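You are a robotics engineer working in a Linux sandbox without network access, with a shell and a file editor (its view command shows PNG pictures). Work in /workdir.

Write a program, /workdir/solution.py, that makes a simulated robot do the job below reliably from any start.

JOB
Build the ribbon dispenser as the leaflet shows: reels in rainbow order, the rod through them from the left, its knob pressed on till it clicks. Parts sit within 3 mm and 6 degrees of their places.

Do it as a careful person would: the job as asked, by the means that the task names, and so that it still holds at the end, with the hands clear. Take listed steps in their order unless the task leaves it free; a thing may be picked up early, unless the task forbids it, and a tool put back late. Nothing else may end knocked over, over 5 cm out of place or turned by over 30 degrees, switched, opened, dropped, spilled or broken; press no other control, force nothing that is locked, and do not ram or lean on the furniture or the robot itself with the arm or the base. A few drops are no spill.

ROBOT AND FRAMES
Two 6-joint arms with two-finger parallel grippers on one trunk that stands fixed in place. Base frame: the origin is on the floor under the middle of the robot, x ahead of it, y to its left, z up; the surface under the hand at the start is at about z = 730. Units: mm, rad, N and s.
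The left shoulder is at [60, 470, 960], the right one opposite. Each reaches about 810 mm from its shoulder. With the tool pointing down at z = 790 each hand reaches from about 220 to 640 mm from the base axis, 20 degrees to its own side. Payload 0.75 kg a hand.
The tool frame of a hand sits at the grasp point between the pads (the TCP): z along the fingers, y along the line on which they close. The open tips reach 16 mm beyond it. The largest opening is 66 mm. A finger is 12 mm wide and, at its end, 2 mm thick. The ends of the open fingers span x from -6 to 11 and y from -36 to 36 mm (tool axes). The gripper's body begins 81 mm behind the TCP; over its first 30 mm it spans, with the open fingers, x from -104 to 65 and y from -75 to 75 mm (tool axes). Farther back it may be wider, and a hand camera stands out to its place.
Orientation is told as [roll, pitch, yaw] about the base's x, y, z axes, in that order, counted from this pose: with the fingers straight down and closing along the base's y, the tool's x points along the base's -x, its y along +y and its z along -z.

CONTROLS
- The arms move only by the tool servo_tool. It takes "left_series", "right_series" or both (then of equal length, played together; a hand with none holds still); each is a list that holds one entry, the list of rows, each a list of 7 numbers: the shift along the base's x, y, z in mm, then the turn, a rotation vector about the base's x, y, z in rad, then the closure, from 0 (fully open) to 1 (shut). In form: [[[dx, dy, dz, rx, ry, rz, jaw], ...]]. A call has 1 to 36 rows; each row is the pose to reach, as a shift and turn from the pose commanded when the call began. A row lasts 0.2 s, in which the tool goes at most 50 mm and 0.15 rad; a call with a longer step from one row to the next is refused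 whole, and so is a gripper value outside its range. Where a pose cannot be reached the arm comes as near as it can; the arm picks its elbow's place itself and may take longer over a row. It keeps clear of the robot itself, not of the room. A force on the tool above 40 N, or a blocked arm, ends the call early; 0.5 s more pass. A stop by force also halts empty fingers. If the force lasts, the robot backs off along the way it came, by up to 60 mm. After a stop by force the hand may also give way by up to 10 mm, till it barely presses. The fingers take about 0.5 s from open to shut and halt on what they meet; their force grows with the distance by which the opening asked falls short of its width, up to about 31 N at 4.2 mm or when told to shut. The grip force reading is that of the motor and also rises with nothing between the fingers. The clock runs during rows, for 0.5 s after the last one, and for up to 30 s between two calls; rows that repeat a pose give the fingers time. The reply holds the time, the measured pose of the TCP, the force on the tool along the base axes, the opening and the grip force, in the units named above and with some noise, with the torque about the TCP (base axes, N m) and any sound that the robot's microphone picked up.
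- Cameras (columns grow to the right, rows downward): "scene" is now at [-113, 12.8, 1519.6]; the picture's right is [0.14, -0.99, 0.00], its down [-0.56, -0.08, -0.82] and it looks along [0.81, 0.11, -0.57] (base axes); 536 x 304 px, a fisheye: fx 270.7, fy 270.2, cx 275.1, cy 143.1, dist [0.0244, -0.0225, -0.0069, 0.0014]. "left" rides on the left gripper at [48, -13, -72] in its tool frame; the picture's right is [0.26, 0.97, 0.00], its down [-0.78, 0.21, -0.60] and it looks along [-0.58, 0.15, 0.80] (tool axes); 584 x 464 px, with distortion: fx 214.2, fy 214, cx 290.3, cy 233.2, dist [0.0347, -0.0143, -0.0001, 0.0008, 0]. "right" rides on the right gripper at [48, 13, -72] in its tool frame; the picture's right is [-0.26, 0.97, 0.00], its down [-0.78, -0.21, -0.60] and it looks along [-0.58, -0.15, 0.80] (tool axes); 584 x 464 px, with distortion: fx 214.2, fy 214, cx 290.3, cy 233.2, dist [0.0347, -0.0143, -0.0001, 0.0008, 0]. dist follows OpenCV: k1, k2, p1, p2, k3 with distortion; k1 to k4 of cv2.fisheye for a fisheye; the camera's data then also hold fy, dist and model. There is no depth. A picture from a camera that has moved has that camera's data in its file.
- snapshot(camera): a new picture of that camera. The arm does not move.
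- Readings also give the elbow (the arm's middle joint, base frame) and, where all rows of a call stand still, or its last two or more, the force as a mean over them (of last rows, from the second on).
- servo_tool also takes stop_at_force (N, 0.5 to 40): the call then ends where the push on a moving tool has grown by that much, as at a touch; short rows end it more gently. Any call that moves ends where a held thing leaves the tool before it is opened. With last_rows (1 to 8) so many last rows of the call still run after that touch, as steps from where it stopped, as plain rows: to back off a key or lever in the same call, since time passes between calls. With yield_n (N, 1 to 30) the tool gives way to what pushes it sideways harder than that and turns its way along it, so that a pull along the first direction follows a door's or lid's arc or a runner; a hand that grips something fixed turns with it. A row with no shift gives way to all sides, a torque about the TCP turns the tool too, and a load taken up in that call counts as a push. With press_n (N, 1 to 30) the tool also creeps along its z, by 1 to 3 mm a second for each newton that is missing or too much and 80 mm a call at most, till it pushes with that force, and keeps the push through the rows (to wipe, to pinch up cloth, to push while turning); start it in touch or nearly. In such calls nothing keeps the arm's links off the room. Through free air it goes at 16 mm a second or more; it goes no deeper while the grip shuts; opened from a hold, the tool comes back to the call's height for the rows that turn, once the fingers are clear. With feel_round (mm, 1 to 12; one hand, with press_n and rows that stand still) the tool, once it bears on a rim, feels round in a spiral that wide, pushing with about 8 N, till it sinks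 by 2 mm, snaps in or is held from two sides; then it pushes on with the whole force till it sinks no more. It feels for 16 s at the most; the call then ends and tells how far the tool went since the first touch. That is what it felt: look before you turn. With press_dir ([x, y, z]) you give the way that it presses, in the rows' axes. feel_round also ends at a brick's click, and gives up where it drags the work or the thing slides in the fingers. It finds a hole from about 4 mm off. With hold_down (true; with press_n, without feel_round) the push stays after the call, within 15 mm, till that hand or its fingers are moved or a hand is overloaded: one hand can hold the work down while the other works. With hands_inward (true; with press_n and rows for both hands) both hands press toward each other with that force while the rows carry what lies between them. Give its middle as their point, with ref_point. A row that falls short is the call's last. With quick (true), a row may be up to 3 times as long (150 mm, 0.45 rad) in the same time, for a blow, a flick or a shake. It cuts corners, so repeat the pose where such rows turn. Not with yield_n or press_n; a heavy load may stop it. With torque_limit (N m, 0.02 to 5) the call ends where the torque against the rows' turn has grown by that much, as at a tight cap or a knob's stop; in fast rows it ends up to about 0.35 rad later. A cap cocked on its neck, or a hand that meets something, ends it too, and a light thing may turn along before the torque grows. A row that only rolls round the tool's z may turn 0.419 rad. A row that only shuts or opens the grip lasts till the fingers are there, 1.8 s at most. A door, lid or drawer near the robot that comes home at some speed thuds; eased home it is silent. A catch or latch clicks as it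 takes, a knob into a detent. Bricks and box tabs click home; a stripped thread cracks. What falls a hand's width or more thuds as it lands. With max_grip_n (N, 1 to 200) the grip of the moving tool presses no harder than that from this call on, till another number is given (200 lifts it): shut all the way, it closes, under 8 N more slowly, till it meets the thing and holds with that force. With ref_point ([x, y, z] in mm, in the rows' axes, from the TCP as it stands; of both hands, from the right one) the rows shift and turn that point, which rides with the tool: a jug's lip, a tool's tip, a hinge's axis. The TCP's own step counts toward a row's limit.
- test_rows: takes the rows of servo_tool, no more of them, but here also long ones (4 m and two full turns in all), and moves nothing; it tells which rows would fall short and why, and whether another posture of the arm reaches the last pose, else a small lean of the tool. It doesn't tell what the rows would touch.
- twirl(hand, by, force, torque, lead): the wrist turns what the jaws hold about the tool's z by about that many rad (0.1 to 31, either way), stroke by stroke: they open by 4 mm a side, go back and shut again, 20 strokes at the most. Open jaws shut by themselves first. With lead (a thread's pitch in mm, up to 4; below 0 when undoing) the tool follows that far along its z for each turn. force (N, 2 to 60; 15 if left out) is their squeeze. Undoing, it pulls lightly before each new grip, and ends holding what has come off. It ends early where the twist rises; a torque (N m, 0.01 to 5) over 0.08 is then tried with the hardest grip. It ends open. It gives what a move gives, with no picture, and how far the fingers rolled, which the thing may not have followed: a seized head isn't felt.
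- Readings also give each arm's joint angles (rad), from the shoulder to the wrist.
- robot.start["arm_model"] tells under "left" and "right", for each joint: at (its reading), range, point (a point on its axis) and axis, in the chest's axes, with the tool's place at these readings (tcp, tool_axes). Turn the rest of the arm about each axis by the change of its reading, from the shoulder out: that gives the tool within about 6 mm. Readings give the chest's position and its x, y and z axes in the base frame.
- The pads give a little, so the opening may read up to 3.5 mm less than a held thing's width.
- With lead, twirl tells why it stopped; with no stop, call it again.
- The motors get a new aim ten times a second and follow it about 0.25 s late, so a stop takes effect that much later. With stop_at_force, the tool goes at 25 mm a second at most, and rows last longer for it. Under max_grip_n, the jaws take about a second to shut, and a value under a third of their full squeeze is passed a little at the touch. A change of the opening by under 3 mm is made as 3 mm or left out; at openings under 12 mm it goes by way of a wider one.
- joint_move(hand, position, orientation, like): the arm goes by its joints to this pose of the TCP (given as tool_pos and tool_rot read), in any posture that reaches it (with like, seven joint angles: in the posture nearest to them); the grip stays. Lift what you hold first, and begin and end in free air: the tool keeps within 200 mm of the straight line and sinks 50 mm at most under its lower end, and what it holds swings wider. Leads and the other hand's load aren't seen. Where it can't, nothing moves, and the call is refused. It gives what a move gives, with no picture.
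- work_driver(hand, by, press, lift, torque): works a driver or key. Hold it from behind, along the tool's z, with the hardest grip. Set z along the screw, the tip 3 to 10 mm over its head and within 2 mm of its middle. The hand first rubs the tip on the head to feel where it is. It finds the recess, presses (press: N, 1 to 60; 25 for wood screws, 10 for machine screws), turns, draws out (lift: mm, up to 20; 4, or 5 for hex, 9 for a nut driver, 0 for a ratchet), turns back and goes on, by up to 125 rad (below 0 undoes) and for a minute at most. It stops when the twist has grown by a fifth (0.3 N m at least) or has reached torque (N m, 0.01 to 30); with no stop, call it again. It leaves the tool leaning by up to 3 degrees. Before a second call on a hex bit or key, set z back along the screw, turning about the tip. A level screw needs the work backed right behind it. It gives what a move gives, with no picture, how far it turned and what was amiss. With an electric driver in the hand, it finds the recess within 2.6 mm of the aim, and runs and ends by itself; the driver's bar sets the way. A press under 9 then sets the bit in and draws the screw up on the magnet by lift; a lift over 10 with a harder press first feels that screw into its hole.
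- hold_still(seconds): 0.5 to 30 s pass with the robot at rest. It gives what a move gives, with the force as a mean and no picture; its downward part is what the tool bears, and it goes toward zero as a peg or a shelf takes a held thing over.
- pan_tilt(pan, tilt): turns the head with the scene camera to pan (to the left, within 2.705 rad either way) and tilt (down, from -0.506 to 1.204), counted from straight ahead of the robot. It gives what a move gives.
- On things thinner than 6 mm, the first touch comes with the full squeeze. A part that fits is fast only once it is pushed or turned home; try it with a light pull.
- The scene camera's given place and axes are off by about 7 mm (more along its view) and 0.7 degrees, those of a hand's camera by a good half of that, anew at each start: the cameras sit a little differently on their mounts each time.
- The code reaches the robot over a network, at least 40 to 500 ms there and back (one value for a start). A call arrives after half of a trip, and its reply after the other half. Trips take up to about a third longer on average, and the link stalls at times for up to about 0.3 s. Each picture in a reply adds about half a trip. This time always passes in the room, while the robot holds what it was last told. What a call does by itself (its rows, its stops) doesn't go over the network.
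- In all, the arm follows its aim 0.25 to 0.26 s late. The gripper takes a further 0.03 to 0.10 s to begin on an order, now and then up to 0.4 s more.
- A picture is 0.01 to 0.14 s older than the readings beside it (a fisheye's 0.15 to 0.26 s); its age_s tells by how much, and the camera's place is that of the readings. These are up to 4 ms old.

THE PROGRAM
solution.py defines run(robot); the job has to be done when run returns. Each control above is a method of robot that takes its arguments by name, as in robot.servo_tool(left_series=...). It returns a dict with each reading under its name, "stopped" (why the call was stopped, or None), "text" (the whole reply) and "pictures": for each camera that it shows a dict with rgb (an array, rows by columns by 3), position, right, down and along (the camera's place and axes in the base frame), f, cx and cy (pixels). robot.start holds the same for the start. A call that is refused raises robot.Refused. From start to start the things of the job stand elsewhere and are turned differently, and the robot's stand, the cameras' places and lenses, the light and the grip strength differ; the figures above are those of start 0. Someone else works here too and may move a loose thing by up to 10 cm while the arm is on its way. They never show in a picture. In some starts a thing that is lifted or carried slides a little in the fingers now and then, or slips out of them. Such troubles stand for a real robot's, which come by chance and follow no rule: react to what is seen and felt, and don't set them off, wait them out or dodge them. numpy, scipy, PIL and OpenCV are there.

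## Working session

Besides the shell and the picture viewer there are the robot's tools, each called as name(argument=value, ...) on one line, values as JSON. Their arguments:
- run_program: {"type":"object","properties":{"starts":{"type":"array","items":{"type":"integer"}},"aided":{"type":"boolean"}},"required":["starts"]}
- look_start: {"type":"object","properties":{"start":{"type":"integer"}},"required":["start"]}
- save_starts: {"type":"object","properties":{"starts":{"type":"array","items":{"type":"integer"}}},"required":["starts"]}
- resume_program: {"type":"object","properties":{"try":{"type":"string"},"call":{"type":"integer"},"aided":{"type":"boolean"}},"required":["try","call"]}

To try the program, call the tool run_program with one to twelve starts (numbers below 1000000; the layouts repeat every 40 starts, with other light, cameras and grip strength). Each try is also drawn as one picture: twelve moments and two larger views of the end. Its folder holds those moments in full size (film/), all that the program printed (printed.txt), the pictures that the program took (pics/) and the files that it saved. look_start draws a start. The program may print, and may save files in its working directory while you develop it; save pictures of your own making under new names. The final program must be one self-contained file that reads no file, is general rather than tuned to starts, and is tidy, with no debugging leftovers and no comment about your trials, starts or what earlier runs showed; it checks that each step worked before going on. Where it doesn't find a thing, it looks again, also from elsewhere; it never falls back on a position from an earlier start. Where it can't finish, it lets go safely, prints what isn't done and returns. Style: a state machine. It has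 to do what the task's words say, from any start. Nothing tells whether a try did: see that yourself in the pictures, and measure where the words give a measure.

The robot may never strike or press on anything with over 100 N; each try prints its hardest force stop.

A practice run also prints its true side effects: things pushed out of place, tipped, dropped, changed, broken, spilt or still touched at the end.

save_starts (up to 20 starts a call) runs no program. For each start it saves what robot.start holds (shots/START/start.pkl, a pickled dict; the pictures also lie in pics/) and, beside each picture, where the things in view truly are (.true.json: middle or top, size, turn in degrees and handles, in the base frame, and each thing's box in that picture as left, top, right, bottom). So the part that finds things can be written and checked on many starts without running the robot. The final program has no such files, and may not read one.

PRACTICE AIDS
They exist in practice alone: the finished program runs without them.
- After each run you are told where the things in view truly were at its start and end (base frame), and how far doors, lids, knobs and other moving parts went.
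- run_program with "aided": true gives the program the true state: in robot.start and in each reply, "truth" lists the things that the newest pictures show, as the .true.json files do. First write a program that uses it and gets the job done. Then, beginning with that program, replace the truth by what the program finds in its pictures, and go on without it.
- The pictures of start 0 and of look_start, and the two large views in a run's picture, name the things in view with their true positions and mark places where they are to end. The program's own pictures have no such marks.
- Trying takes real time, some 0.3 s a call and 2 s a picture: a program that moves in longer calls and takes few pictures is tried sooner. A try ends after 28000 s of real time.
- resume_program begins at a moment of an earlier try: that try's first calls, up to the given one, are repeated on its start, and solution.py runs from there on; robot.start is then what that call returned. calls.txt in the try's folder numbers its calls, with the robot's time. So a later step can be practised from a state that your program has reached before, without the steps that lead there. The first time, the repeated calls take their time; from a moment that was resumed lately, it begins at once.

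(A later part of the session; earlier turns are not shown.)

View /workdir/v/a.png

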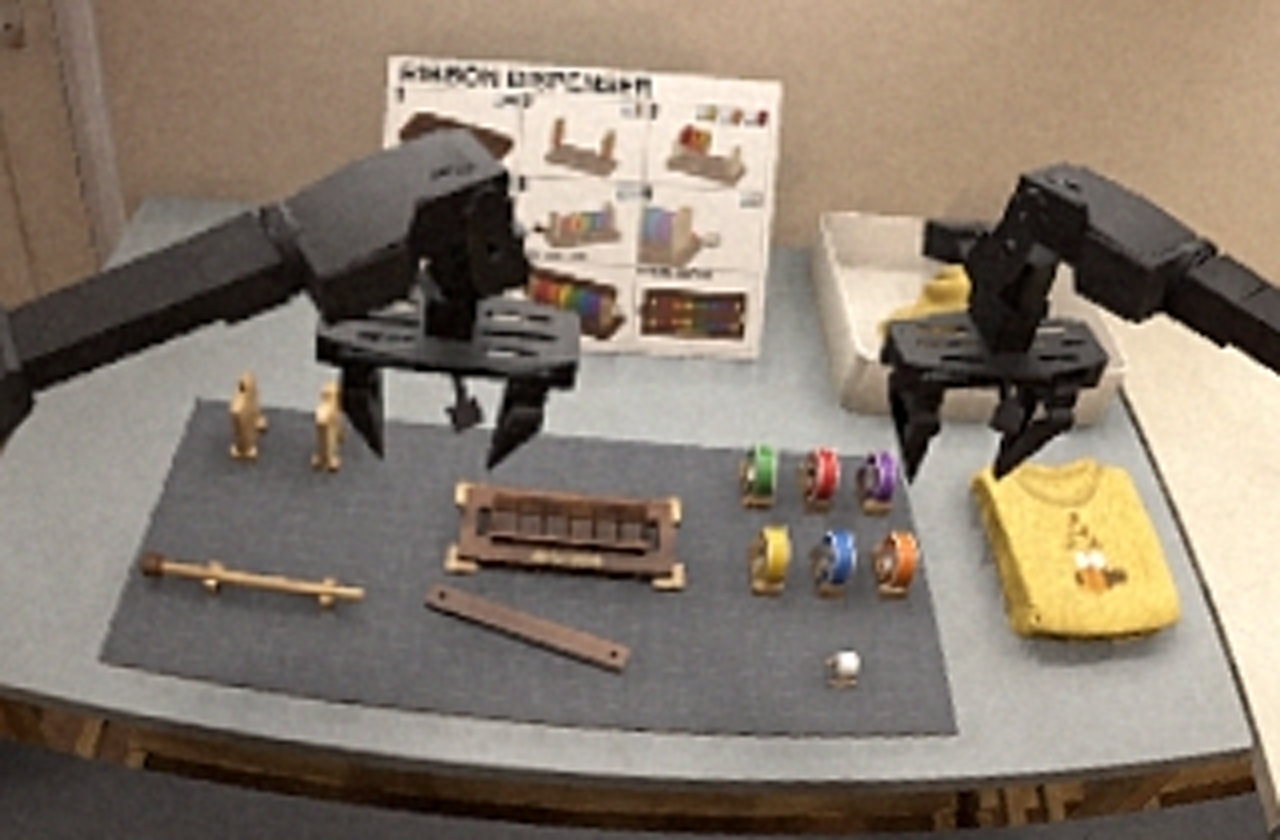

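View /workdir/v/b.png

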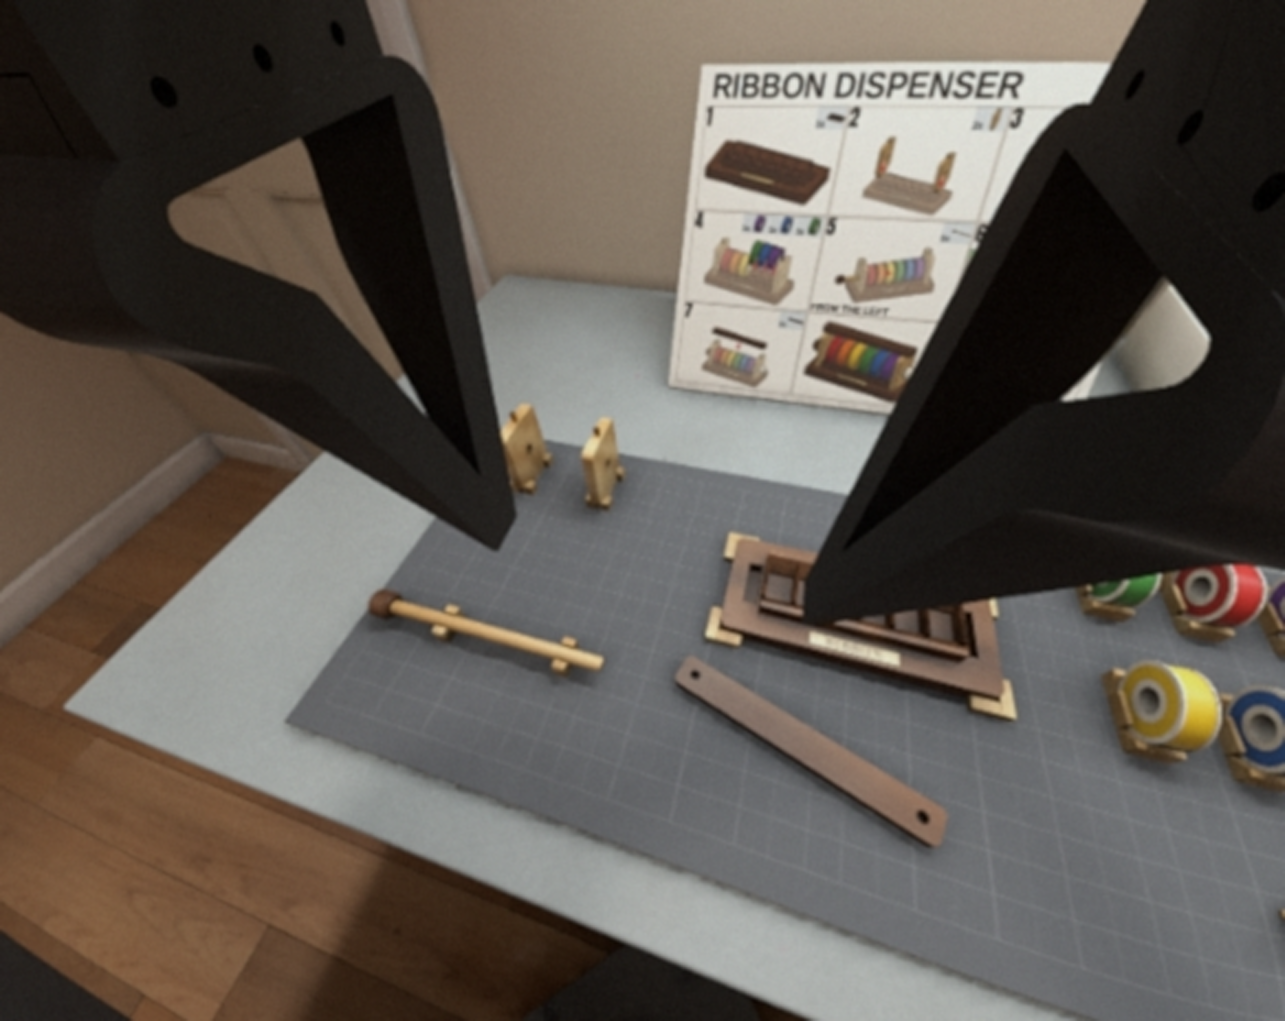

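```bash
cd /workdir; mkdir -p dev; cat > dev/base0.py <<'EOF'
import numpy as np, pickle, os, sys, time
from scipy.spatial.transform import Rotation as Rot
R0=np.diag([-1.,1.,-1.])
def rpy2R(r): return Rot.from_euler('xyz',r).as_matrix()@R0
def R2rpy(R): return Rot.from_matrix(R@R0).as_euler('xyz')
def rv(R): return Rot.from_matrix(R).as_rotvec()
def Rv(v): return Rot.from_rotvec(v).as_matrix()
def unit(v): v=np.asarray(v,float); return v/np.linalg.norm(v)
class Dev:
    def __init__(s,robot):
        s.r=robot; s.last=robot.start; s.log=[('start',{},robot.start)]
        s.cmd={h:[np.array(s.last[h+'_tool_pos']),rpy2R(s.last[h+'_tool_rot'])] for h in('left','right')}
        s.jaw={'left':0.,'right':0.}
    def call(s,name,**k):
        t=time.time(); r=getattr(s.r,name)(**k); s.log.append((name,k,r))
        if 'left_tool_pos' in r: s.last=r
        print(len(s.log)-1,name,'dt %.2f'%(time.time()-t),r.get('stopped'),list(r.get('pictures',{}) or {}))
        return r
    def meas(s,h): return np.array(s.last[h+'_tool_pos']),rpy2R(s.last[h+'_tool_rot'])
    def go(s,h,p,R,jaw=None,v=35,w=0.12,hold=1,**k):
        if jaw is not None: s.jaw[h]=jaw
        p0,Rc=s.cmd[h]; d=np.asarray(p,float)-p0; a=rv(R@Rc.T)
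        n=int(max(1,np.ceil(np.linalg.norm(d)/v),np.ceil(np.linalg.norm(a)/w)))
        rows=[[*(d*i/n),*(a*i/n),s.jaw[h]] for i in range(1,n+1)]
        rows+=[rows[-1]]*hold
        r=s.call('servo_tool',**{h+'_series':[[list(map(float,x)) for x in rows]]},**k)
        s.cmd[h]=[np.asarray(p,float),R]
        pm,Rm=s.meas(h)
        print('   ',h,'cmd',np.round(p,1),'err',np.round(pm-p,1),np.round(np.degrees(rv(Rm@R.T)),1),'F',r[h+'_force'],'q',r[h+'_joint angles'],'w',r[h+'_gripper_width'])
        return r
    def snap(s,c): return s.call('snapshot',camera=c)
    def save(s): pickle.dump(s.log,open('log.pkl','wb'))
def look(h,campos,target,up=(0,0,1)):
    """tool pose such that hand camera sits at campos and looks at target"""
    sg=1 if h=='left' else -1
    al=unit([-0.58,0.15*sg,0.80]); rt=unit([0.26*sg,0.97,0]); dn=np.cross(al,rt)
    Rtc=np.c_[rt,dn,al]; ptc=np.array([48,-13*sg,-72.])
    a=unit(np.array(target,float)-campos); d=unit(np.array(up,float)-a*np.dot(a,up)); r=np.cross(d,a)
    R=np.c_[r,d,a]@Rtc.T
    return np.array(campos)-R@ptc,R
EOF
cat dev/base0.py > solution.py; cat >> solution.py <<'EOF'
def run(robot):
    d=Dev(robot)
    print(os.getcwd(),os.listdir('.'),os.path.exists('/workdir/dev/base0.py'), sys.version)
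    try:
        for h,p,rpy in [('left',(420,200,900),(0,0,0)),('left',(520,220,880),(0,0,0)),('left',(600,100,900),(0,-0.9,-0.3)),('left',(660,-20,900),(-0.3,-1.1,-0.5)),
                        ('left',(460,30,850),(-0.3,-0.3,0)),('left',(350,200,950),(0,0,0)),
                        ('right',(450,-290,870),(0,0,0)),('right',(350,-290,830),(0,0,0)),('right',(480,-80,850),(0.1,0,0)),('right',(400,-290,950),(0,0,0))]:
            r=d.go(h,np.array(p,float),rpy2R(rpy))
            if len(d.log)==2: print(r['text'])
            r=d.snap(h)
            if len(d.log)==3: print(r['text'], r.keys())
    finally: d.save()
EOF
```

```text
(no output)
```

run_program(starts=[0], aided=true)

```text
start 0: the program ran to its end; ended at 23 s after 20 calls; force stops 0; side effects: none; picture: runs/004_start0/film.png
truly, at the start (base frame, mm): end cheek middle [575.0, 260.0, 777.0], turned -90.0 degrees; end cheek middle [575.0, 180.0, 777.0], turned -90.0 degrees; red satin reel middle [575.0, -290.0, 763.0], turned 9.0 degrees; orange satin reel middle [475.0, -350.0, 763.0], turned 10.0 degrees; yellow satin reel middle [475.0, -230.0, 763.0], turned 15.0 degrees; green satin reel middle [575.0, -230.0, 763.0], turned 11.0 degrees; blue satin reel middle [475.0, -290.0, 763.0], turned 12.0 degrees; purple satin reel middle [575.0, -350.0, 763.0], turned 7.0 degrees; reel rod middle [404.0, 217.0, 753.0], turned 0.0 degrees; tie rail middle [396.0, -19.0, 741.0], turned 73.0 degrees; rod knob middle [371.0, -290.0, 747.0], turned 180.0 degrees; ribbon project board middle [470.0, -30.0, 741.0], turned -90.0 degrees; dispenser base middle [500.0, -50.0, 752.0], turned -90.0 degrees; folded yellow t-shirt middle [505.0, -554.0, 761.0], turned -89.0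 degrees; folded yellow t-shirt middle [515.0, -550.0, 740.0], turned -91.0 degrees
truly, at the end (base frame, mm): end cheek middle [575.0, 260.0, 777.0], turned -90.0 degrees; end cheek middle [575.0, 180.0, 777.0], turned -90.0 degrees; red satin reel middle [575.0, -290.0, 763.0], turned 9.0 degrees; orange satin reel middle [475.0, -350.0, 763.0], turned 10.0 degrees; yellow satin reel middle [475.0, -230.0, 763.0], turned 15.0 degrees; green satin reel middle [575.0, -230.0, 763.0], turned 11.0 degrees; blue satin reel middle [475.0, -290.0, 763.0], turned 12.0 degrees; purple satin reel middle [575.0, -350.0, 763.0], turned 7.0 degrees; reel rod middle [404.0, 217.0, 753.0], turned 0.0 degrees; tie rail middle [396.0, -19.0, 741.0], turned 73.0 degrees; rod knob middle [371.0, -290.0, 747.0], turned 180.0 degrees; dispenser base middle [500.0, -50.0, 752.0], turned -90.0 degrees; folded yellow t-shirt middle [505.0, -554.0, 761.0], turned -89.0 degrees; ribbon project board middle [470.0, -30.0, 741.0], turned -90.0 degrees; folded yellow t-shirt middle [515.0, -550.0, 740.0], turned -91.0 degrees
 [199.0, 365.9, 1212.1]
right_tool_pos: [368.9, -288.3, 1010.0]
right_tool_rot: [-0.005, 0.012, -0.002]
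right_force: [0.5, 0.3, 0.8]
right_ft_torque: [-0.06, 0.05, 0.01]
right_gripper_width: 66.0
right_finger_force: 0.1
right_joint angles: [0.531, 0.019, 0.0, 1.717, 0.002, 1.419, 0.532]
right_elbow: [115.9, -437.0, 1259.0]
left joints allow a turn about the tool's z of: [3.665, -2.269]
chest position: [0.1, -0.0, 960.1]
chest axes: [[1.0, 0.0, 0.0], [0.0, 1.0, 0.0], [0.0, 0.0, 1.0]]
head pan, tilt: [0.134, 0.606]
2 snapshot dt 0.57 None ['left']
taken dict_keys(['stopped', 'text', 'taken', 'truth', 'pictures'])
3 servo_tool dt 0.70 None []
    left cmd [520. 220. 880.] err [-3.3  2.4  3.7] [-0.5  0.3  0.2] F [-5.5, 2.7, -0.4] q [0.492, 0.654, 0.0, 1.182, 0.01, 1.307, 0.492] w 66.0
4 snapshot dt 0.54 None ['left']
5 servo_tool dt 1.24 None []
    left cmd [600. 100. 900.] err [-1.1  1.7  4.4] [-0.5  0.2 -0.5] F [0.2, 0.3, 1.3] q [0.686, 0.674, 0.0, 1.34, -0.843, 0.386, 1.052] w 66.0
6 snapshot dt 0.65 None ['left']
7 servo_tool dt 0.91 None []
    left cmd [660. -20. 900.] err [-2.2  1.  -5.8] [ 0.3  0.6 -1. ] F [-7.2, 3.4, 2.6] q [0.635, 1.164, 0.0, 0.545, 0.545, 0.38, -0.456] w 66.0
8 snapshot dt 0.46 None ['left']
9 servo_tool dt 1.19 None []
    left cmd [460.  30. 850.] err [ -3.    4.4 -13.4] [ 0.7  0.8 -0.3] F [1.8, -2.9, -2.0] q [0.834, 0.707, 0.0, 1.309, -0.009, 0.724, 0.789] w 66.0
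10 snapshot dt 0.52 None ['left']
11 servo_tool dt 1.10 None []
    left cmd [350. 200. 950.] err [ 0.  -1.7 -0.5] [-0.2  0.2  0. ] F [3.3, -3.2, -0.6] q [0.75, 0.182, 0.0, 1.71, 0.005, 1.25, 0.749] w 66.0
12 snapshot dt 0.65 None ['left']
13 servo_tool dt 0.91 None []
    right cmd [ 450. -290.  870.] err [-4.6 -0.9  0.2] [-0.   0.3  0.1] F [-3.1, -1.7, 0.5] q [0.433, 0.374, 0.0, 1.712, 0.003, 1.061, 0.429] w 66.0
14 snapshot dt 0.60 None ['right']
15 servo_tool dt 0.92 None []
    right cmd [ 350. -290.  830.] err [-2.3 -1.6 -1.7] [-0.2  0.7  0. ] F [3.3, 1.3, -1.7] q [0.553, 0.232, 0.0, 2.115, 0.005, 0.806, 0.55] w 66.0
16 snapshot dt 0.72 None ['right']
17 servo_tool dt 1.27 None []
    right cmd [480. -80. 850.] err [-2.2 -3.4 -3.1] [-0.5 -0.1  0.2] F [-3.9, -3.9, 0.9] q [0.723, 0.85, 0.0, 0.948, 0.072, 1.285, 0.7] w 66.0
18 snapshot dt 0.85 None ['right']
19 servo_tool dt 1.30 None []
    right cmd [ 400. -290.  950.] err [ 0.9  1.6 -4.4] [ 0.1  0.4 -0. ] F [3.8, 2.0, -0.8] q [0.487, 0.155, 0.0, 1.761, 0.005, 1.23, 0.485] w 66.0
20 snapshot dt 0.61 None ['right']
```

```bash
cd /workdir; ls runs/004_start0 runs/004_start0/pics; head -30 runs/004_start0/printed.txt; cat runs/004_start0/calls.txt | head -5; cat > dev/mont.py <<'EOF'
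import cv2,sys,numpy as np
# usage: mont.py out scale cols files...   (hand pictures are turned upright)
out=sys.argv[1]; sc=float(sys.argv[2]); cols=int(sys.argv[3]); ims=[]
for f in sys.argv[4:]:
    im=cv2.imread(f)
    if 'left' in f or 'right' in f: im=im[::-1,::-1]
    im=cv2.resize(im,None,fx=sc,fy=sc,interpolation=cv2.INTER_CUBIC if sc>1 else cv2.INTER_AREA)
    cv2.putText(im,f.split('/')[-1],(4,14),0,0.5,(0,255,255),1); ims.append(im)
H=max(i.shape[0] for i in ims); W=max(i.shape[1] for i in ims)
rows=(len(ims)+cols-1)//cols; o=np.zeros((rows*H,cols*W,3),np.uint8)
for k,i in enumerate(ims): o[k//cols*H:k//cols*H+i.shape[0],k%cols*W:k%cols*W+i.shape[1]]=i
cv2.imwrite(out,o)
EOF
```

```text
runs/004_start0:
calls.txt
film
film.png
log.pkl
pics
printed.txt
solution.py

runs/004_start0/pics:
000_left.json
000_left.png
000_right.json
000_right.png
000_scene.json
000_scene.png
002_left.json
002_left.png
004_left.json
004_left.png
007_left.json
007_left.png
009_left.json
009_left.png
011_left.json
011_left.png
014_left.json
014_left.png
016_right.json
016_right.png
018_right.json
018_right.png
021_right.json
021_right.png
023_right.json
023_right.png
/workdir/runs/004_start0 ['.link', 'solution.py', 'printed.txt', 'pics'] True 3.13.15 (main, Aug  5 2026, 12:25:43) [GCC 15.3.0]
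1 servo_tool dt 1.02 None []
    left cmd [420. 200. 900.] err [-1.5  2.  -4. ] [0.4 0.7 0.2] F [4.6, -4.1, -0.1] q [0.642, 0.408, 0.0, 1.559, 0.002, 1.189, 0.644] w 66.0
t: 2.0
left_tool_pos: [418.5, 202.0, 896.0]
left_tool_rot: [0.007, 0.012, 0.004]
left_force: [4.6, -4.1, -0.1]
left_ft_torque: [0.1, 0.05, 0.01]
left_gripper_width: 66.0
left_finger_force: 0.1
left_joint angles: [0.642, 0.408, 0.0, 1.559, 0.002, 1.189, 0.644]
left_elbow: [199.0, 365.9, 1212.1]
right_tool_pos: [368.9, -288.3, 1010.0]
right_tool_rot: [-0.005, 0.012, -0.002]
right_force: [0.5, 0.3, 0.8]
right_ft_torque: [-0.06, 0.05, 0.01]
right_gripper_width: 66.0
right_finger_force: 0.1
right_joint angles: [0.531, 0.019, 0.0, 1.717, 0.002, 1.419, 0.532]
right_elbow: [115.9, -437.0, 1259.0]
left joints allow a turn about the tool's z of: [3.665, -2.269]
chest position: [0.1, -0.0, 960.1]
chest axes: [[1.0, 0.0, 0.0], [0.0, 1.0, 0.0], [0.0, 0.0, 1.0]]
head pan, tilt: [0.134, 0.606]
2 snapshot dt 0.57 None ['left']
taken dict_keys(['stopped', 'text', 'taken', 'truth', 'pictures'])
3 servo_tool dt 0.70 None []
    left cmd [520. 220. 880.] err [-3.3  2.4  3.7] [-0.5  0.3  0.2] F [-5.5, 2.7, -0.4] q [0.492, 0.654, 0.0, 1.182, 0.01, 1.307, 0.492] w 66.0
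4 snapshot dt 0.54 None ['left']
5 servo_tool dt 1.24 None []
1 2.0 s servo_tool
2 2.2 s snapshot
3 3.7 s servo_tool
4 3.9 s snapshot
5 6.5 s servo_tool
```

View /workdir/runs/004_start0/film.png

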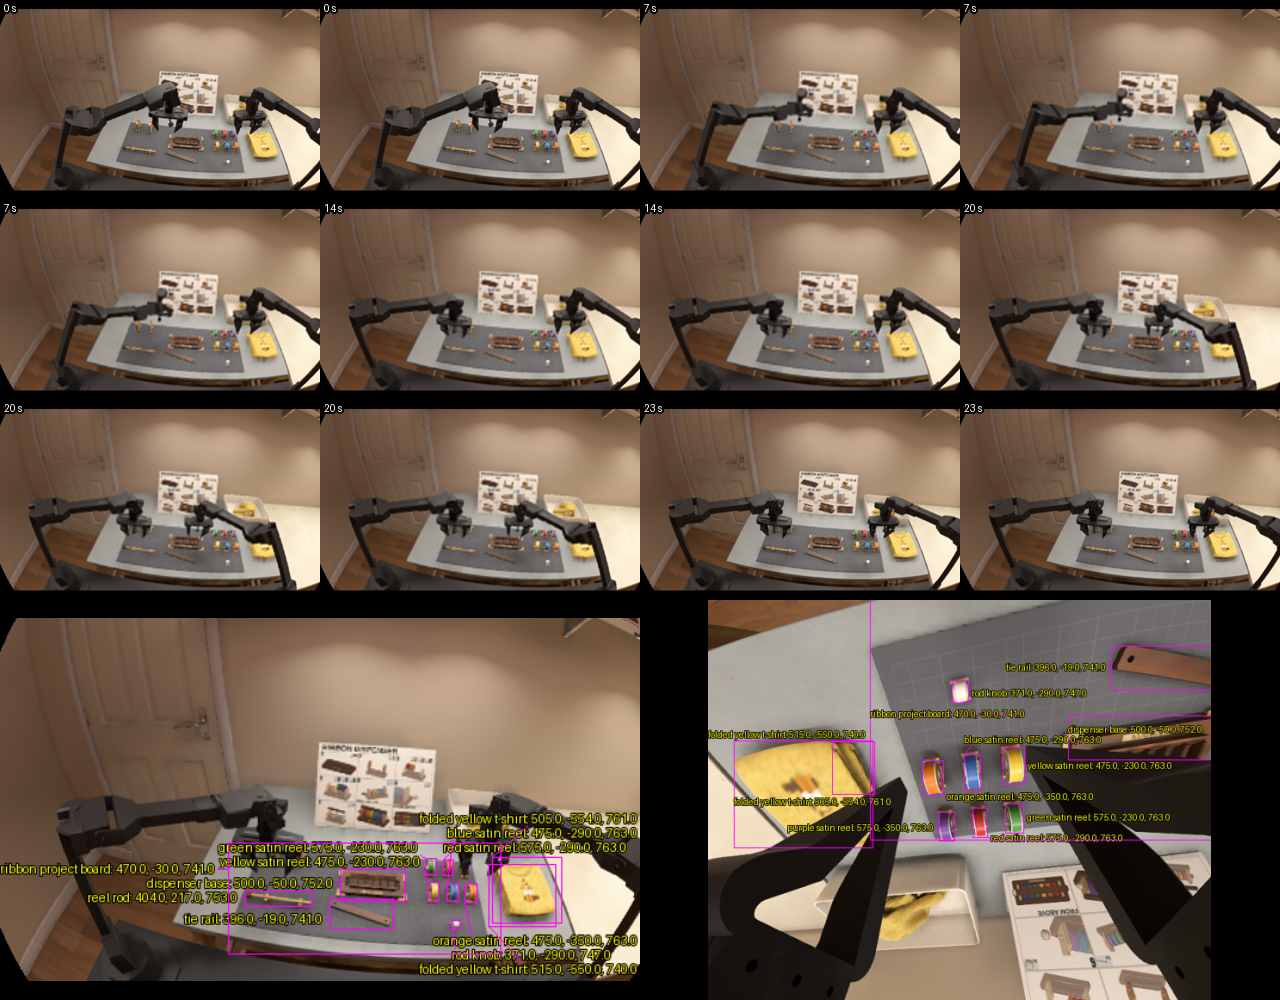

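```bash
cd /workdir; P=runs/004_start0/pics; python3 dev/mont.py v/a.png 1.2 2 $P/002_left.png $P/004_left.png $P/007_left.png $P/009_left.png; python3 dev/mont.py v/b.png 1.2 2 $P/011_left.png $P/016_right.png $P/018_right.png $P/021_right.png
```

```text
(no output)
```

View /workdir/v/a.png

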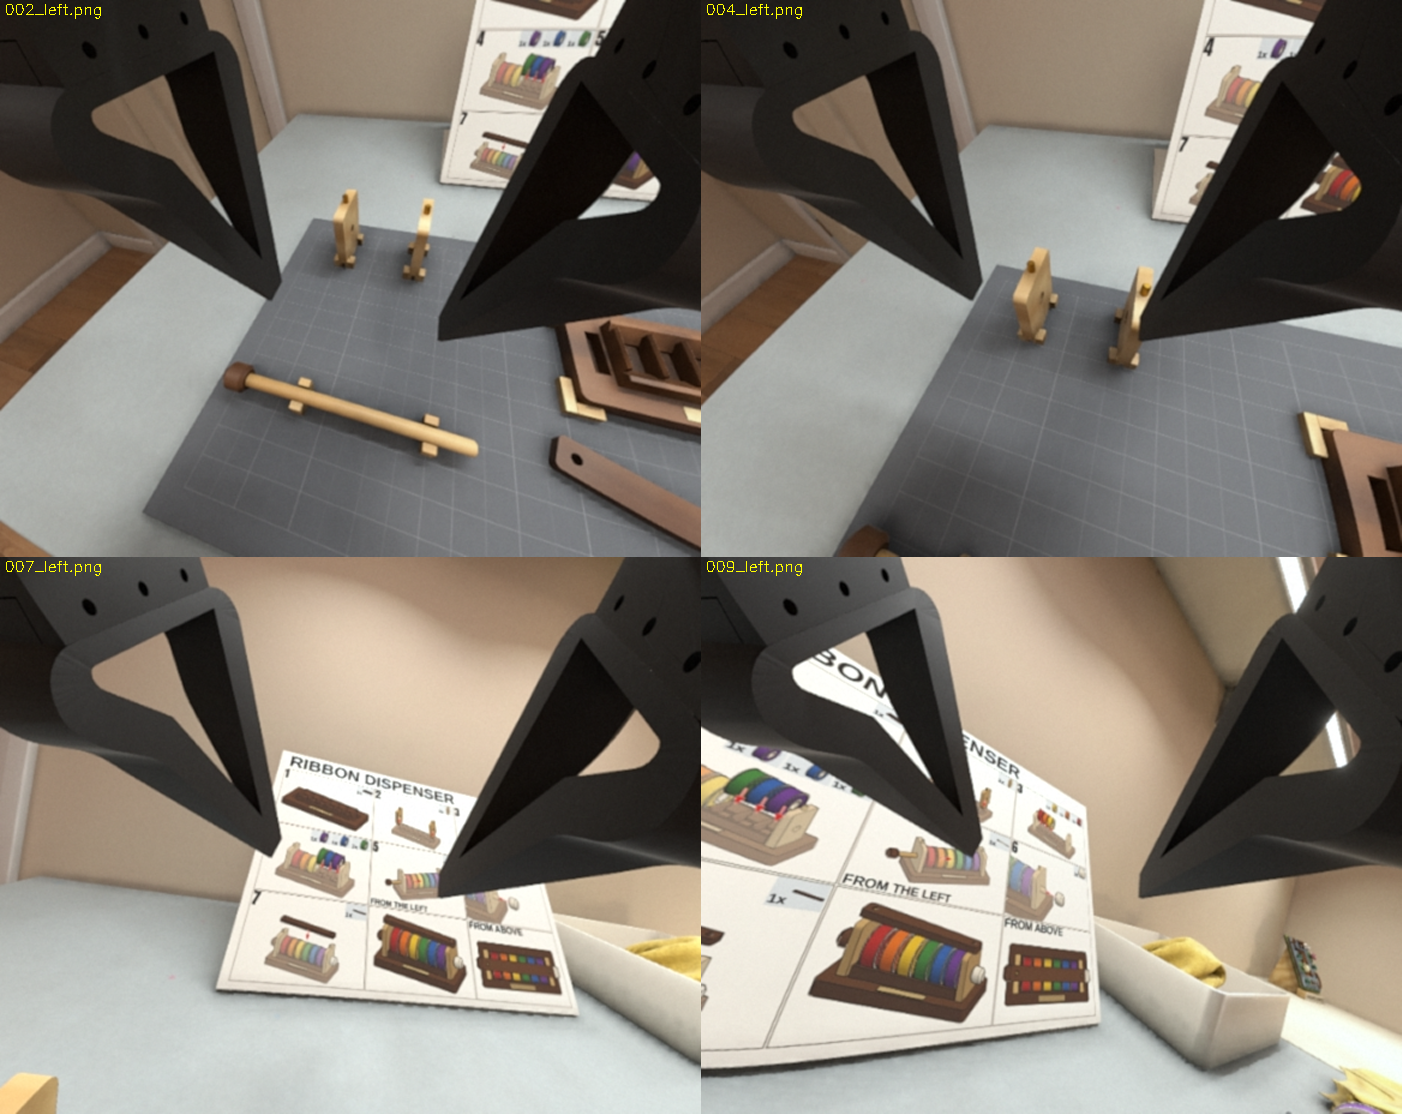

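View /workdir/v/b.png

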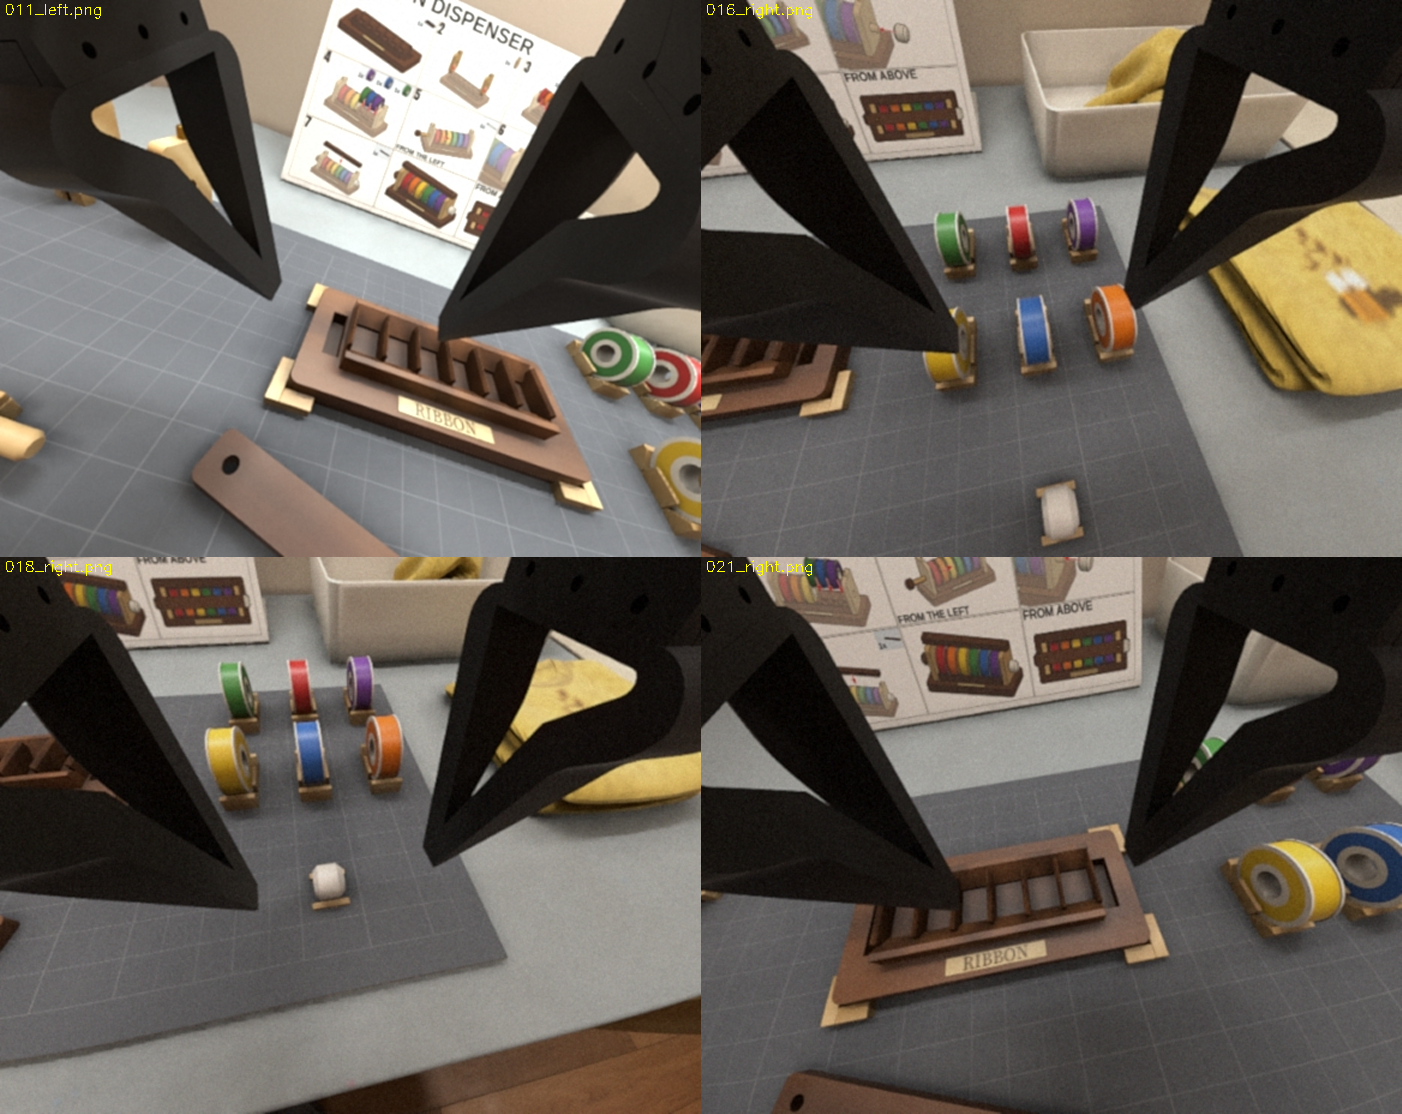

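```bash
cd /workdir; cat > dev/u.py <<'EOF'
import numpy as np, cv2, pickle, json, sys
sys.path.insert(0,'/workdir/dev')
from base0 import *
np.set_printoptions(precision=2,suppress=True,linewidth=170)
def camT(p):
    R=np.c_[p['right'],p['down'],p['along']]; u,_,vt=np.linalg.svd(R); T=np.eye(4); T[:3,:3]=u@vt; T[:3,3]=p['position']; return T
def proj(p,T,X):
    Y=(np.asarray(X,float)-T[:3,3])@T[:3,:3]
    z=np.maximum(Y[...,2],1e-3); x=Y[...,0]/z; y=Y[...,1]/z; d=p['dist']; r2=x*x+y*y
    if p['model']=='fisheye':
        r=np.sqrt(r2)+1e-12; t=np.arctan(r); s=t*(1+d[0]*t**2+d[1]*t**4+d[2]*t**6+d[3]*t**8)/r; xd=x*s; yd=y*s
    else:
        r2c=np.minimum(r2,3.6); s=1+d[0]*r2c+d[1]*r2c**2+d[4]*r2c**3
        xd=x*s+2*d[2]*x*y+d[3]*(r2+2*x*x); yd=y*s+d[2]*(r2+2*y*y)+2*d[3]*x*y
    return np.stack([p['f']*xd+p['cx'],p['fy']*yd+p['cy']],-1)
def pics(run):
    L=pickle.load(open(f'/workdir/runs/{run}/log.pkl','rb')); out=[]; last=None
    for n,k,r in L:
        if 'left_tool_pos' in r: last=r
        for c,p in (r.get('pictures') or {}).items(): out.append((c,p,last,r))
    return out
def rect(p,T,x0,x1,y0,y1,z,s=2):
    xs=np.arange(x1,x0,-1/s); ys=np.arange(y1,y0,-1/s)
    X=np.stack(np.broadcast_arrays(xs[:,None],ys[None,:],np.array(z,float)),-1)
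    uv=proj(p,T,X).astype(np.float32)
    return cv2.remap(p['rgb'],uv[...,0],uv[...,1],cv2.INTER_CUBIC)
def show(name,im): cv2.imwrite(f'/workdir/v/{name}.png',im[:,:,::-1] if im.ndim==3 else im)
EOF
cat > dev/t1.py <<'EOF'
from u import *
P=pics('004_start0')
ims=[]
for i in [3,9]:
    c,p,_,_=P[i]
    im=rect(p,camT(p),290,650,-420,360,736,1.7)
    ims.append(np.clip((im.astype(float)-40)*2,0,255).astype(np.uint8))
show('a',np.vstack(ims))
EOF
cd dev; python3 t1.py
```

```text
(no output)
```

View /workdir/v/a.png

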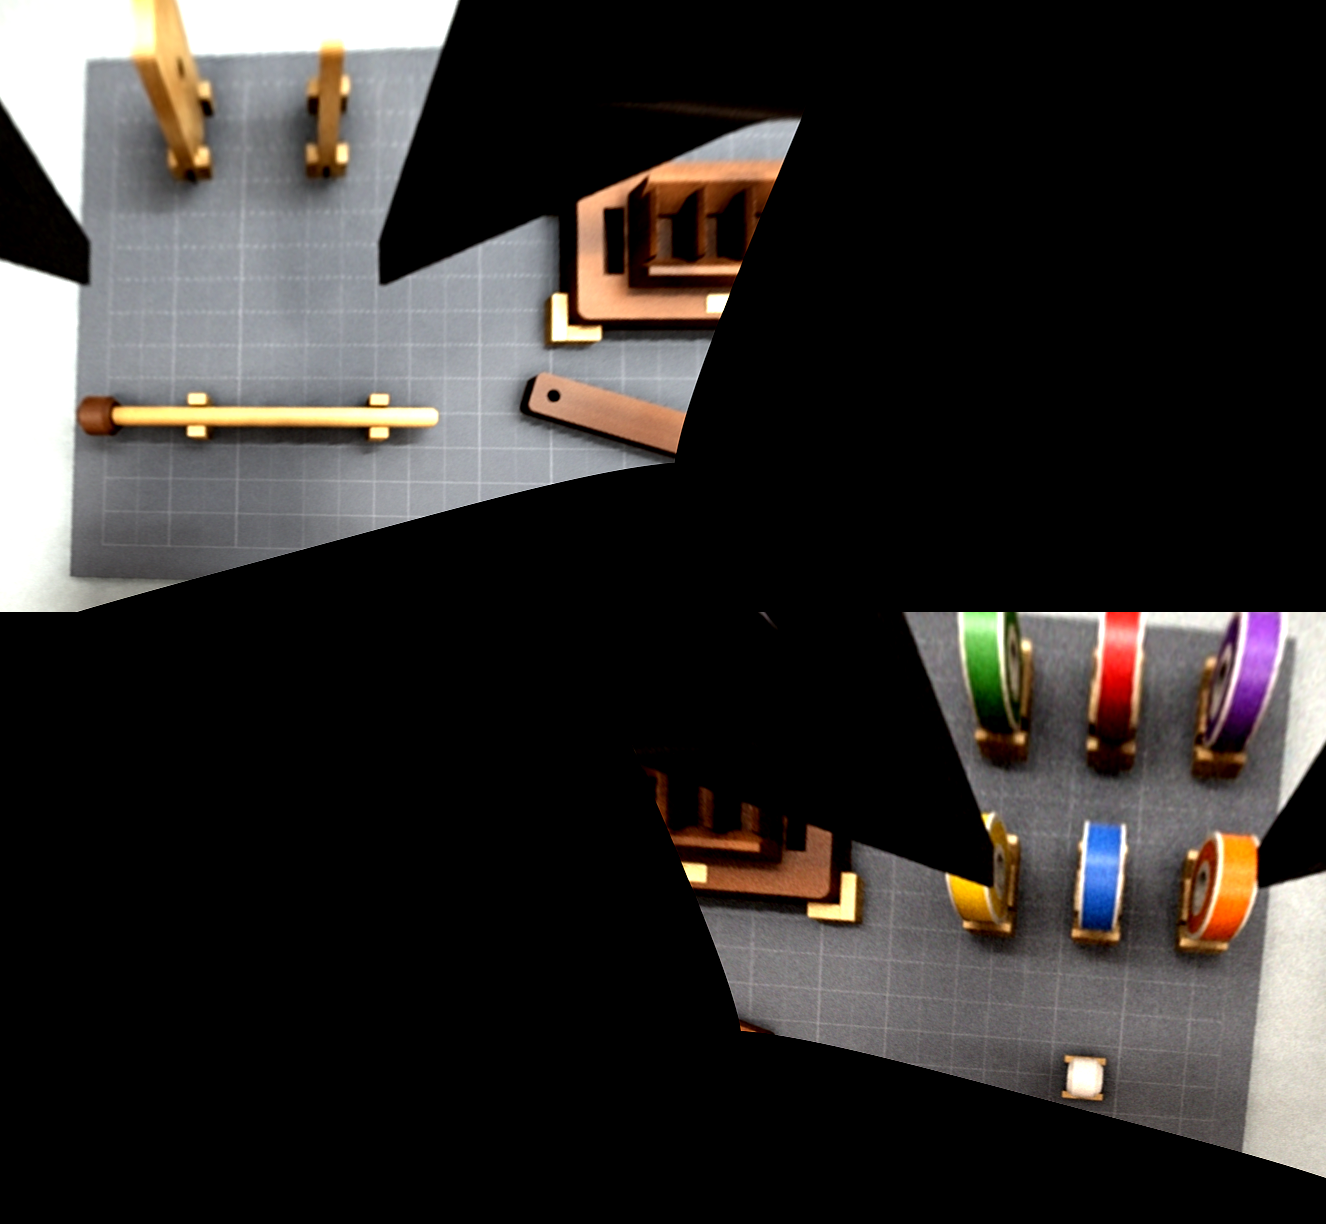

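```bash
cd /workdir/dev; cat > kin0.py <<'EOF'
import numpy as np
from scipy.spatial.transform import Rotation as Rot
L1=np.hypot(300,60); A1=np.arctan2(60,300); L2=300.; L3=199.8
SH={'left':np.array([60,470,960.]),'right':np.array([60,-470,960.])}
SG={'left':-1,'right':1}
LIM=np.array([[-3.054,3.054],[-1.815,1.2217],[0.035,3.1067],[-3.054,3.054],[-1.8326,2.199],[-3.054,3.054]])
def rz(a): c,s=np.cos(a),np.sin(a); return np.array([[c,-s,0],[s,c,0],[0,0,1.]])
def ry(a): c,s=np.cos(a),np.sin(a); return np.array([[c,0,s],[0,1,0],[-s,0,c]])
def fk(h,q):
    g=SG[h]; A=rz(g*q[0]); e=SH[h]+A@ry(q[1]+A1)@[0,0,L1]
    F=A@ry(q[1]+q[2]); w=e+F@[0,0,L2]; R=F@rz(g*q[3])@ry(q[4])@rz(g*q[5])
    return w+R@[0,0,L3],R
def ik(h,p,R,near=None):
    g=SG[h]; w=p-R[:,2]*L3-SH[h]; az=np.arctan2(w[1],w[0]); r=np.hypot(w[0],w[1]); d=np.hypot(r,w[2])
    if d>L1+L2-0.01: return None
    a=np.arccos((L1*L1+d*d-L2*L2)/(2*L1*d)); b=np.pi-np.arccos((L1*L1+L2*L2-d*d)/(2*L1*L2))
    u=np.arctan2(r,w[2])-a; q1=u-A1; q2=b+A1
    M=(rz(az)@ry(q1+q2)).T@R
    out=[]
    for s in(1,-1):
        q4=s*np.arccos(np.clip(M[2,2],-1,1)); q3=np.arctan2(s*M[1,2],s*M[0,2]); q5=np.arctan2(s*M[2,1],-s*M[2,0])
        out.append(np.array([g*az,q1,q2,g*q3,q4,g*q5]))
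    if near is None: return out[0]
    return min(out,key=lambda q:np.abs(q-near).sum())
EOF
cat > t2.py <<'EOF'
from u import *
from kin0 import *
L=pickle.load(open('/workdir/runs/004_start0/log.pkl','rb'))
for n,k,r in L:
    if 'left_tool_pos' in r:
        for h in('left','right'):
            q=np.delete(r[h+'_joint angles'],2); p,R=fk(h,q); Rm=rpy2R(r[h+'_tool_rot'])
            print(h,p-r[h+'_tool_pos'],np.degrees(rv(R@Rm.T)), (ik(h,np.array(r[h+'_tool_pos']),Rm,q)-q)*1000)
EOF
python3 t2.py
```

```text
left [ 0.36 -0.18  0.04] [-0.07  0.05 -0.06] [ 0.91 -1.2   2.19 -1.34 -0.41  1.9 ]
right [ 0.3   0.2  -0.31] [-0.01  0.03  0.04] [ 0.05 -1.68  0.99 -0.19  0.16  0.74]
left [ 0.07 -0.55  0.01] [ 0.01  0.04 -0.07] [-0.79 -1.56  2.58 -0.25 -1.63  0.5 ]
right [ 0.4   0.4  -0.31] [-0.01  0.03  0.04] [-0.29 -2.28  1.73 -0.19  0.02  0.4 ]
left [ 0.15  0.56 -0.53] [ 0.07  0.05 -0.02] [ 0.84 -1.   -0.02  0.66 -0.25  1.08]
right [ 0.4   0.4  -0.31] [-0.01  0.03  0.04] [-0.29 -2.28  1.73 -0.19  0.02  0.4 ]
left [ 0.32 -0.54 -0.68] [ 0.09  0.06 -0.09] [-0.07 -3.05  4.07 -6.2  -0.99  7.89]
right [ 0.4   0.4  -0.31] [-0.01  0.03  0.04] [-0.29 -2.28  1.73 -0.19  0.02  0.4 ]
left [ 0.48  0.47 -0.26] [ 0.01 -0.04  0.09] [ 0.53 -0.46 -0.18  1.56  1.57 -1.18]
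right [ 0.4   0.4  -0.31] [-0.01  0.03  0.04] [-0.29 -2.28  1.73 -0.19  0.02  0.4 ]
left [-0.13 -0.08 -0.57] [0.06 0.06 0.01] [-0.29 -1.49  1.11  0.17 -1.02 -0.61]
right [ 0.4   0.4  -0.31] [-0.01  0.03  0.04] [-0.29 -2.28  1.73 -0.19  0.02  0.4 ]
left [ 0.48 -0.21  0.17] [-0.01  0.03  0.03] [ 0.7  -1.51  2.72 -0.53 -1.47  0.29]
right [ 0.4   0.4  -0.31] [-0.01  0.03  0.04] [-0.29 -2.28  1.73 -0.19  0.02  0.4 ]
left [ 0.48 -0.31  0.17] [-0.01  0.03  0.03] [ 0.51 -1.72  3.02 -0.53 -1.55  0.1 ]
right [ 0.55 -0.12 -0.47] [0.01 0.06 0.03] [ 1.04 -2.53  2.34 -0.6  -0.67  1.86]
left [ 0.48 -0.31  0.17] [-0.01  0.03  0.03] [ 0.51 -1.72  3.02 -0.53 -1.55  0.1 ]
right [ 0.54  0.36 -0.09] [ 0.   -0.02 -0.03] [-0.15 -1.62  2.17  0.2  -0.16 -0.79]
left [ 0.55 -0.22  0.17] [-0.01  0.03 -0.02] [ 0.8  -1.69  2.98 -0.53 -1.55  1.39]
right [-0.21  0.27 -0.53] [-0.    0.11  0.1 ] [-0.12 -2.11  2.2  -1.38 -1.66  1.84]
left [ 0.55 -0.22  0.17] [-0.01  0.03 -0.02] [ 0.8  -1.69  2.98 -0.53 -1.55  1.39]
right [0.68 0.35 0.23] [ 0.01 -0.05  0.02] [-0.14 -1.58  2.98  0.35 -0.55  0.06]
```

```bash
cd /workdir/dev; sed -i 's/L1=np.hypot(300,60); A1=np.arctan2(60,300)/L1=np.hypot(300,59.55); A1=np.arctan2(59.55,300)/' kin0.py; cat > ex2.py <<'EOF'
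def handpts():
    P=[]
    for y in(-36,36):
        for z in(16,0,-20,-40,-60,-80):
            k=(16-z)/97
            for x in(-6-20*k,11+20*k):
                P+=[(x,y,z),(x,y+np.sign(y)*39*k,z)]
    for x in np.linspace(-104,65,8):
        for y in np.linspace(-75,75,7):
            P+=[(x,y,-81),(x,y,-130)]
    P+=[(48+a,b,-60) for a in(-20,30) for b in(-35,0,35)]
    return np.array(P,float)
HP=handpts()
def clear(p,R,O):
    X=HP@R.T+p-O
    if X[:,2].min()<14: return False
    for (x0,x1,y0,y1,z) in [(-45,45,-100,100,32),(45,105,220,320,85),(-110,-80,165,370,30),(-55,105,-315,-165,53),(-145,-115,-255,-225,25),(150,500,-900,300,270),(-150,150,-700,-380,45)]:
        m=16
        if((X[:,0]>x0-m)&(X[:,0]<x1+m)&(X[:,1]>y0-m)&(X[:,1]<y1+m)&(X[:,2]<z+m)).any(): return False
    return True
def run(robot):
    d=Dev(robot)
    b=[e for e in robot.start['truth'] if e['name']=='dispenser base'][0]['centre']; O=np.array([b[0],b[1],736.])
    tg={'left':[(75,230,45),(75,310,45),(0,75,10),(0,0,15),(-96,350,15),(-96,190,15)],'right':[(0,-75,10),(0,0,15),(-25,-180,20),(75,-300,20),(-129,-240,10),(-82,-80,10)]}
    home={'left':np.array([330,330,960.]),'right':np.array([330,-330,960.])}
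    try:
        for h in home: d.go(h,home[h],R0)
        for h in('left','right'):
            for t in tg[h]:
                t=O+t
                for rpy in [(0,0,0),(0,0.45,0),(0,-0.5,0),(0,0,-1.57),(0,0,1.57),(0,-0.5,-1.57),(0,-0.5,1.57),(0,-0.3,-0.8),(0,-0.3,0.8)]:
                    R=rpy2R(rpy); ok=False
                    for dist in range(25,120,8):
                        p=t-R@np.array([12,0,dist]); 
                        if not clear(p,R,O): continue
                        good=True
                        for pp in(p,np.r_[p[:2],900]):
                            q=ik(h,pp,R)
                            if q is None or (q<LIM[:,0]+.1).any() or (q>LIM[:,1]-.1).any() or q[4]<0.25 or abs(q[3])>1.3 or q[2]<0.4: good=False
                        if good: ok=True; break
                    if not ok: continue
                    d.go(h,np.r_[p[:2],900],R,hold=0); d.go(h,p+[0,0,4],R,hold=2); d.snap(h); d.go(h,np.r_[p[:2],900],R,hold=0)
            d.go(h,home[h],R0)
    finally: d.save()
EOF
cat base0.py kin0.py ex2.py > ../solution.py
```

```text
(no output)
```

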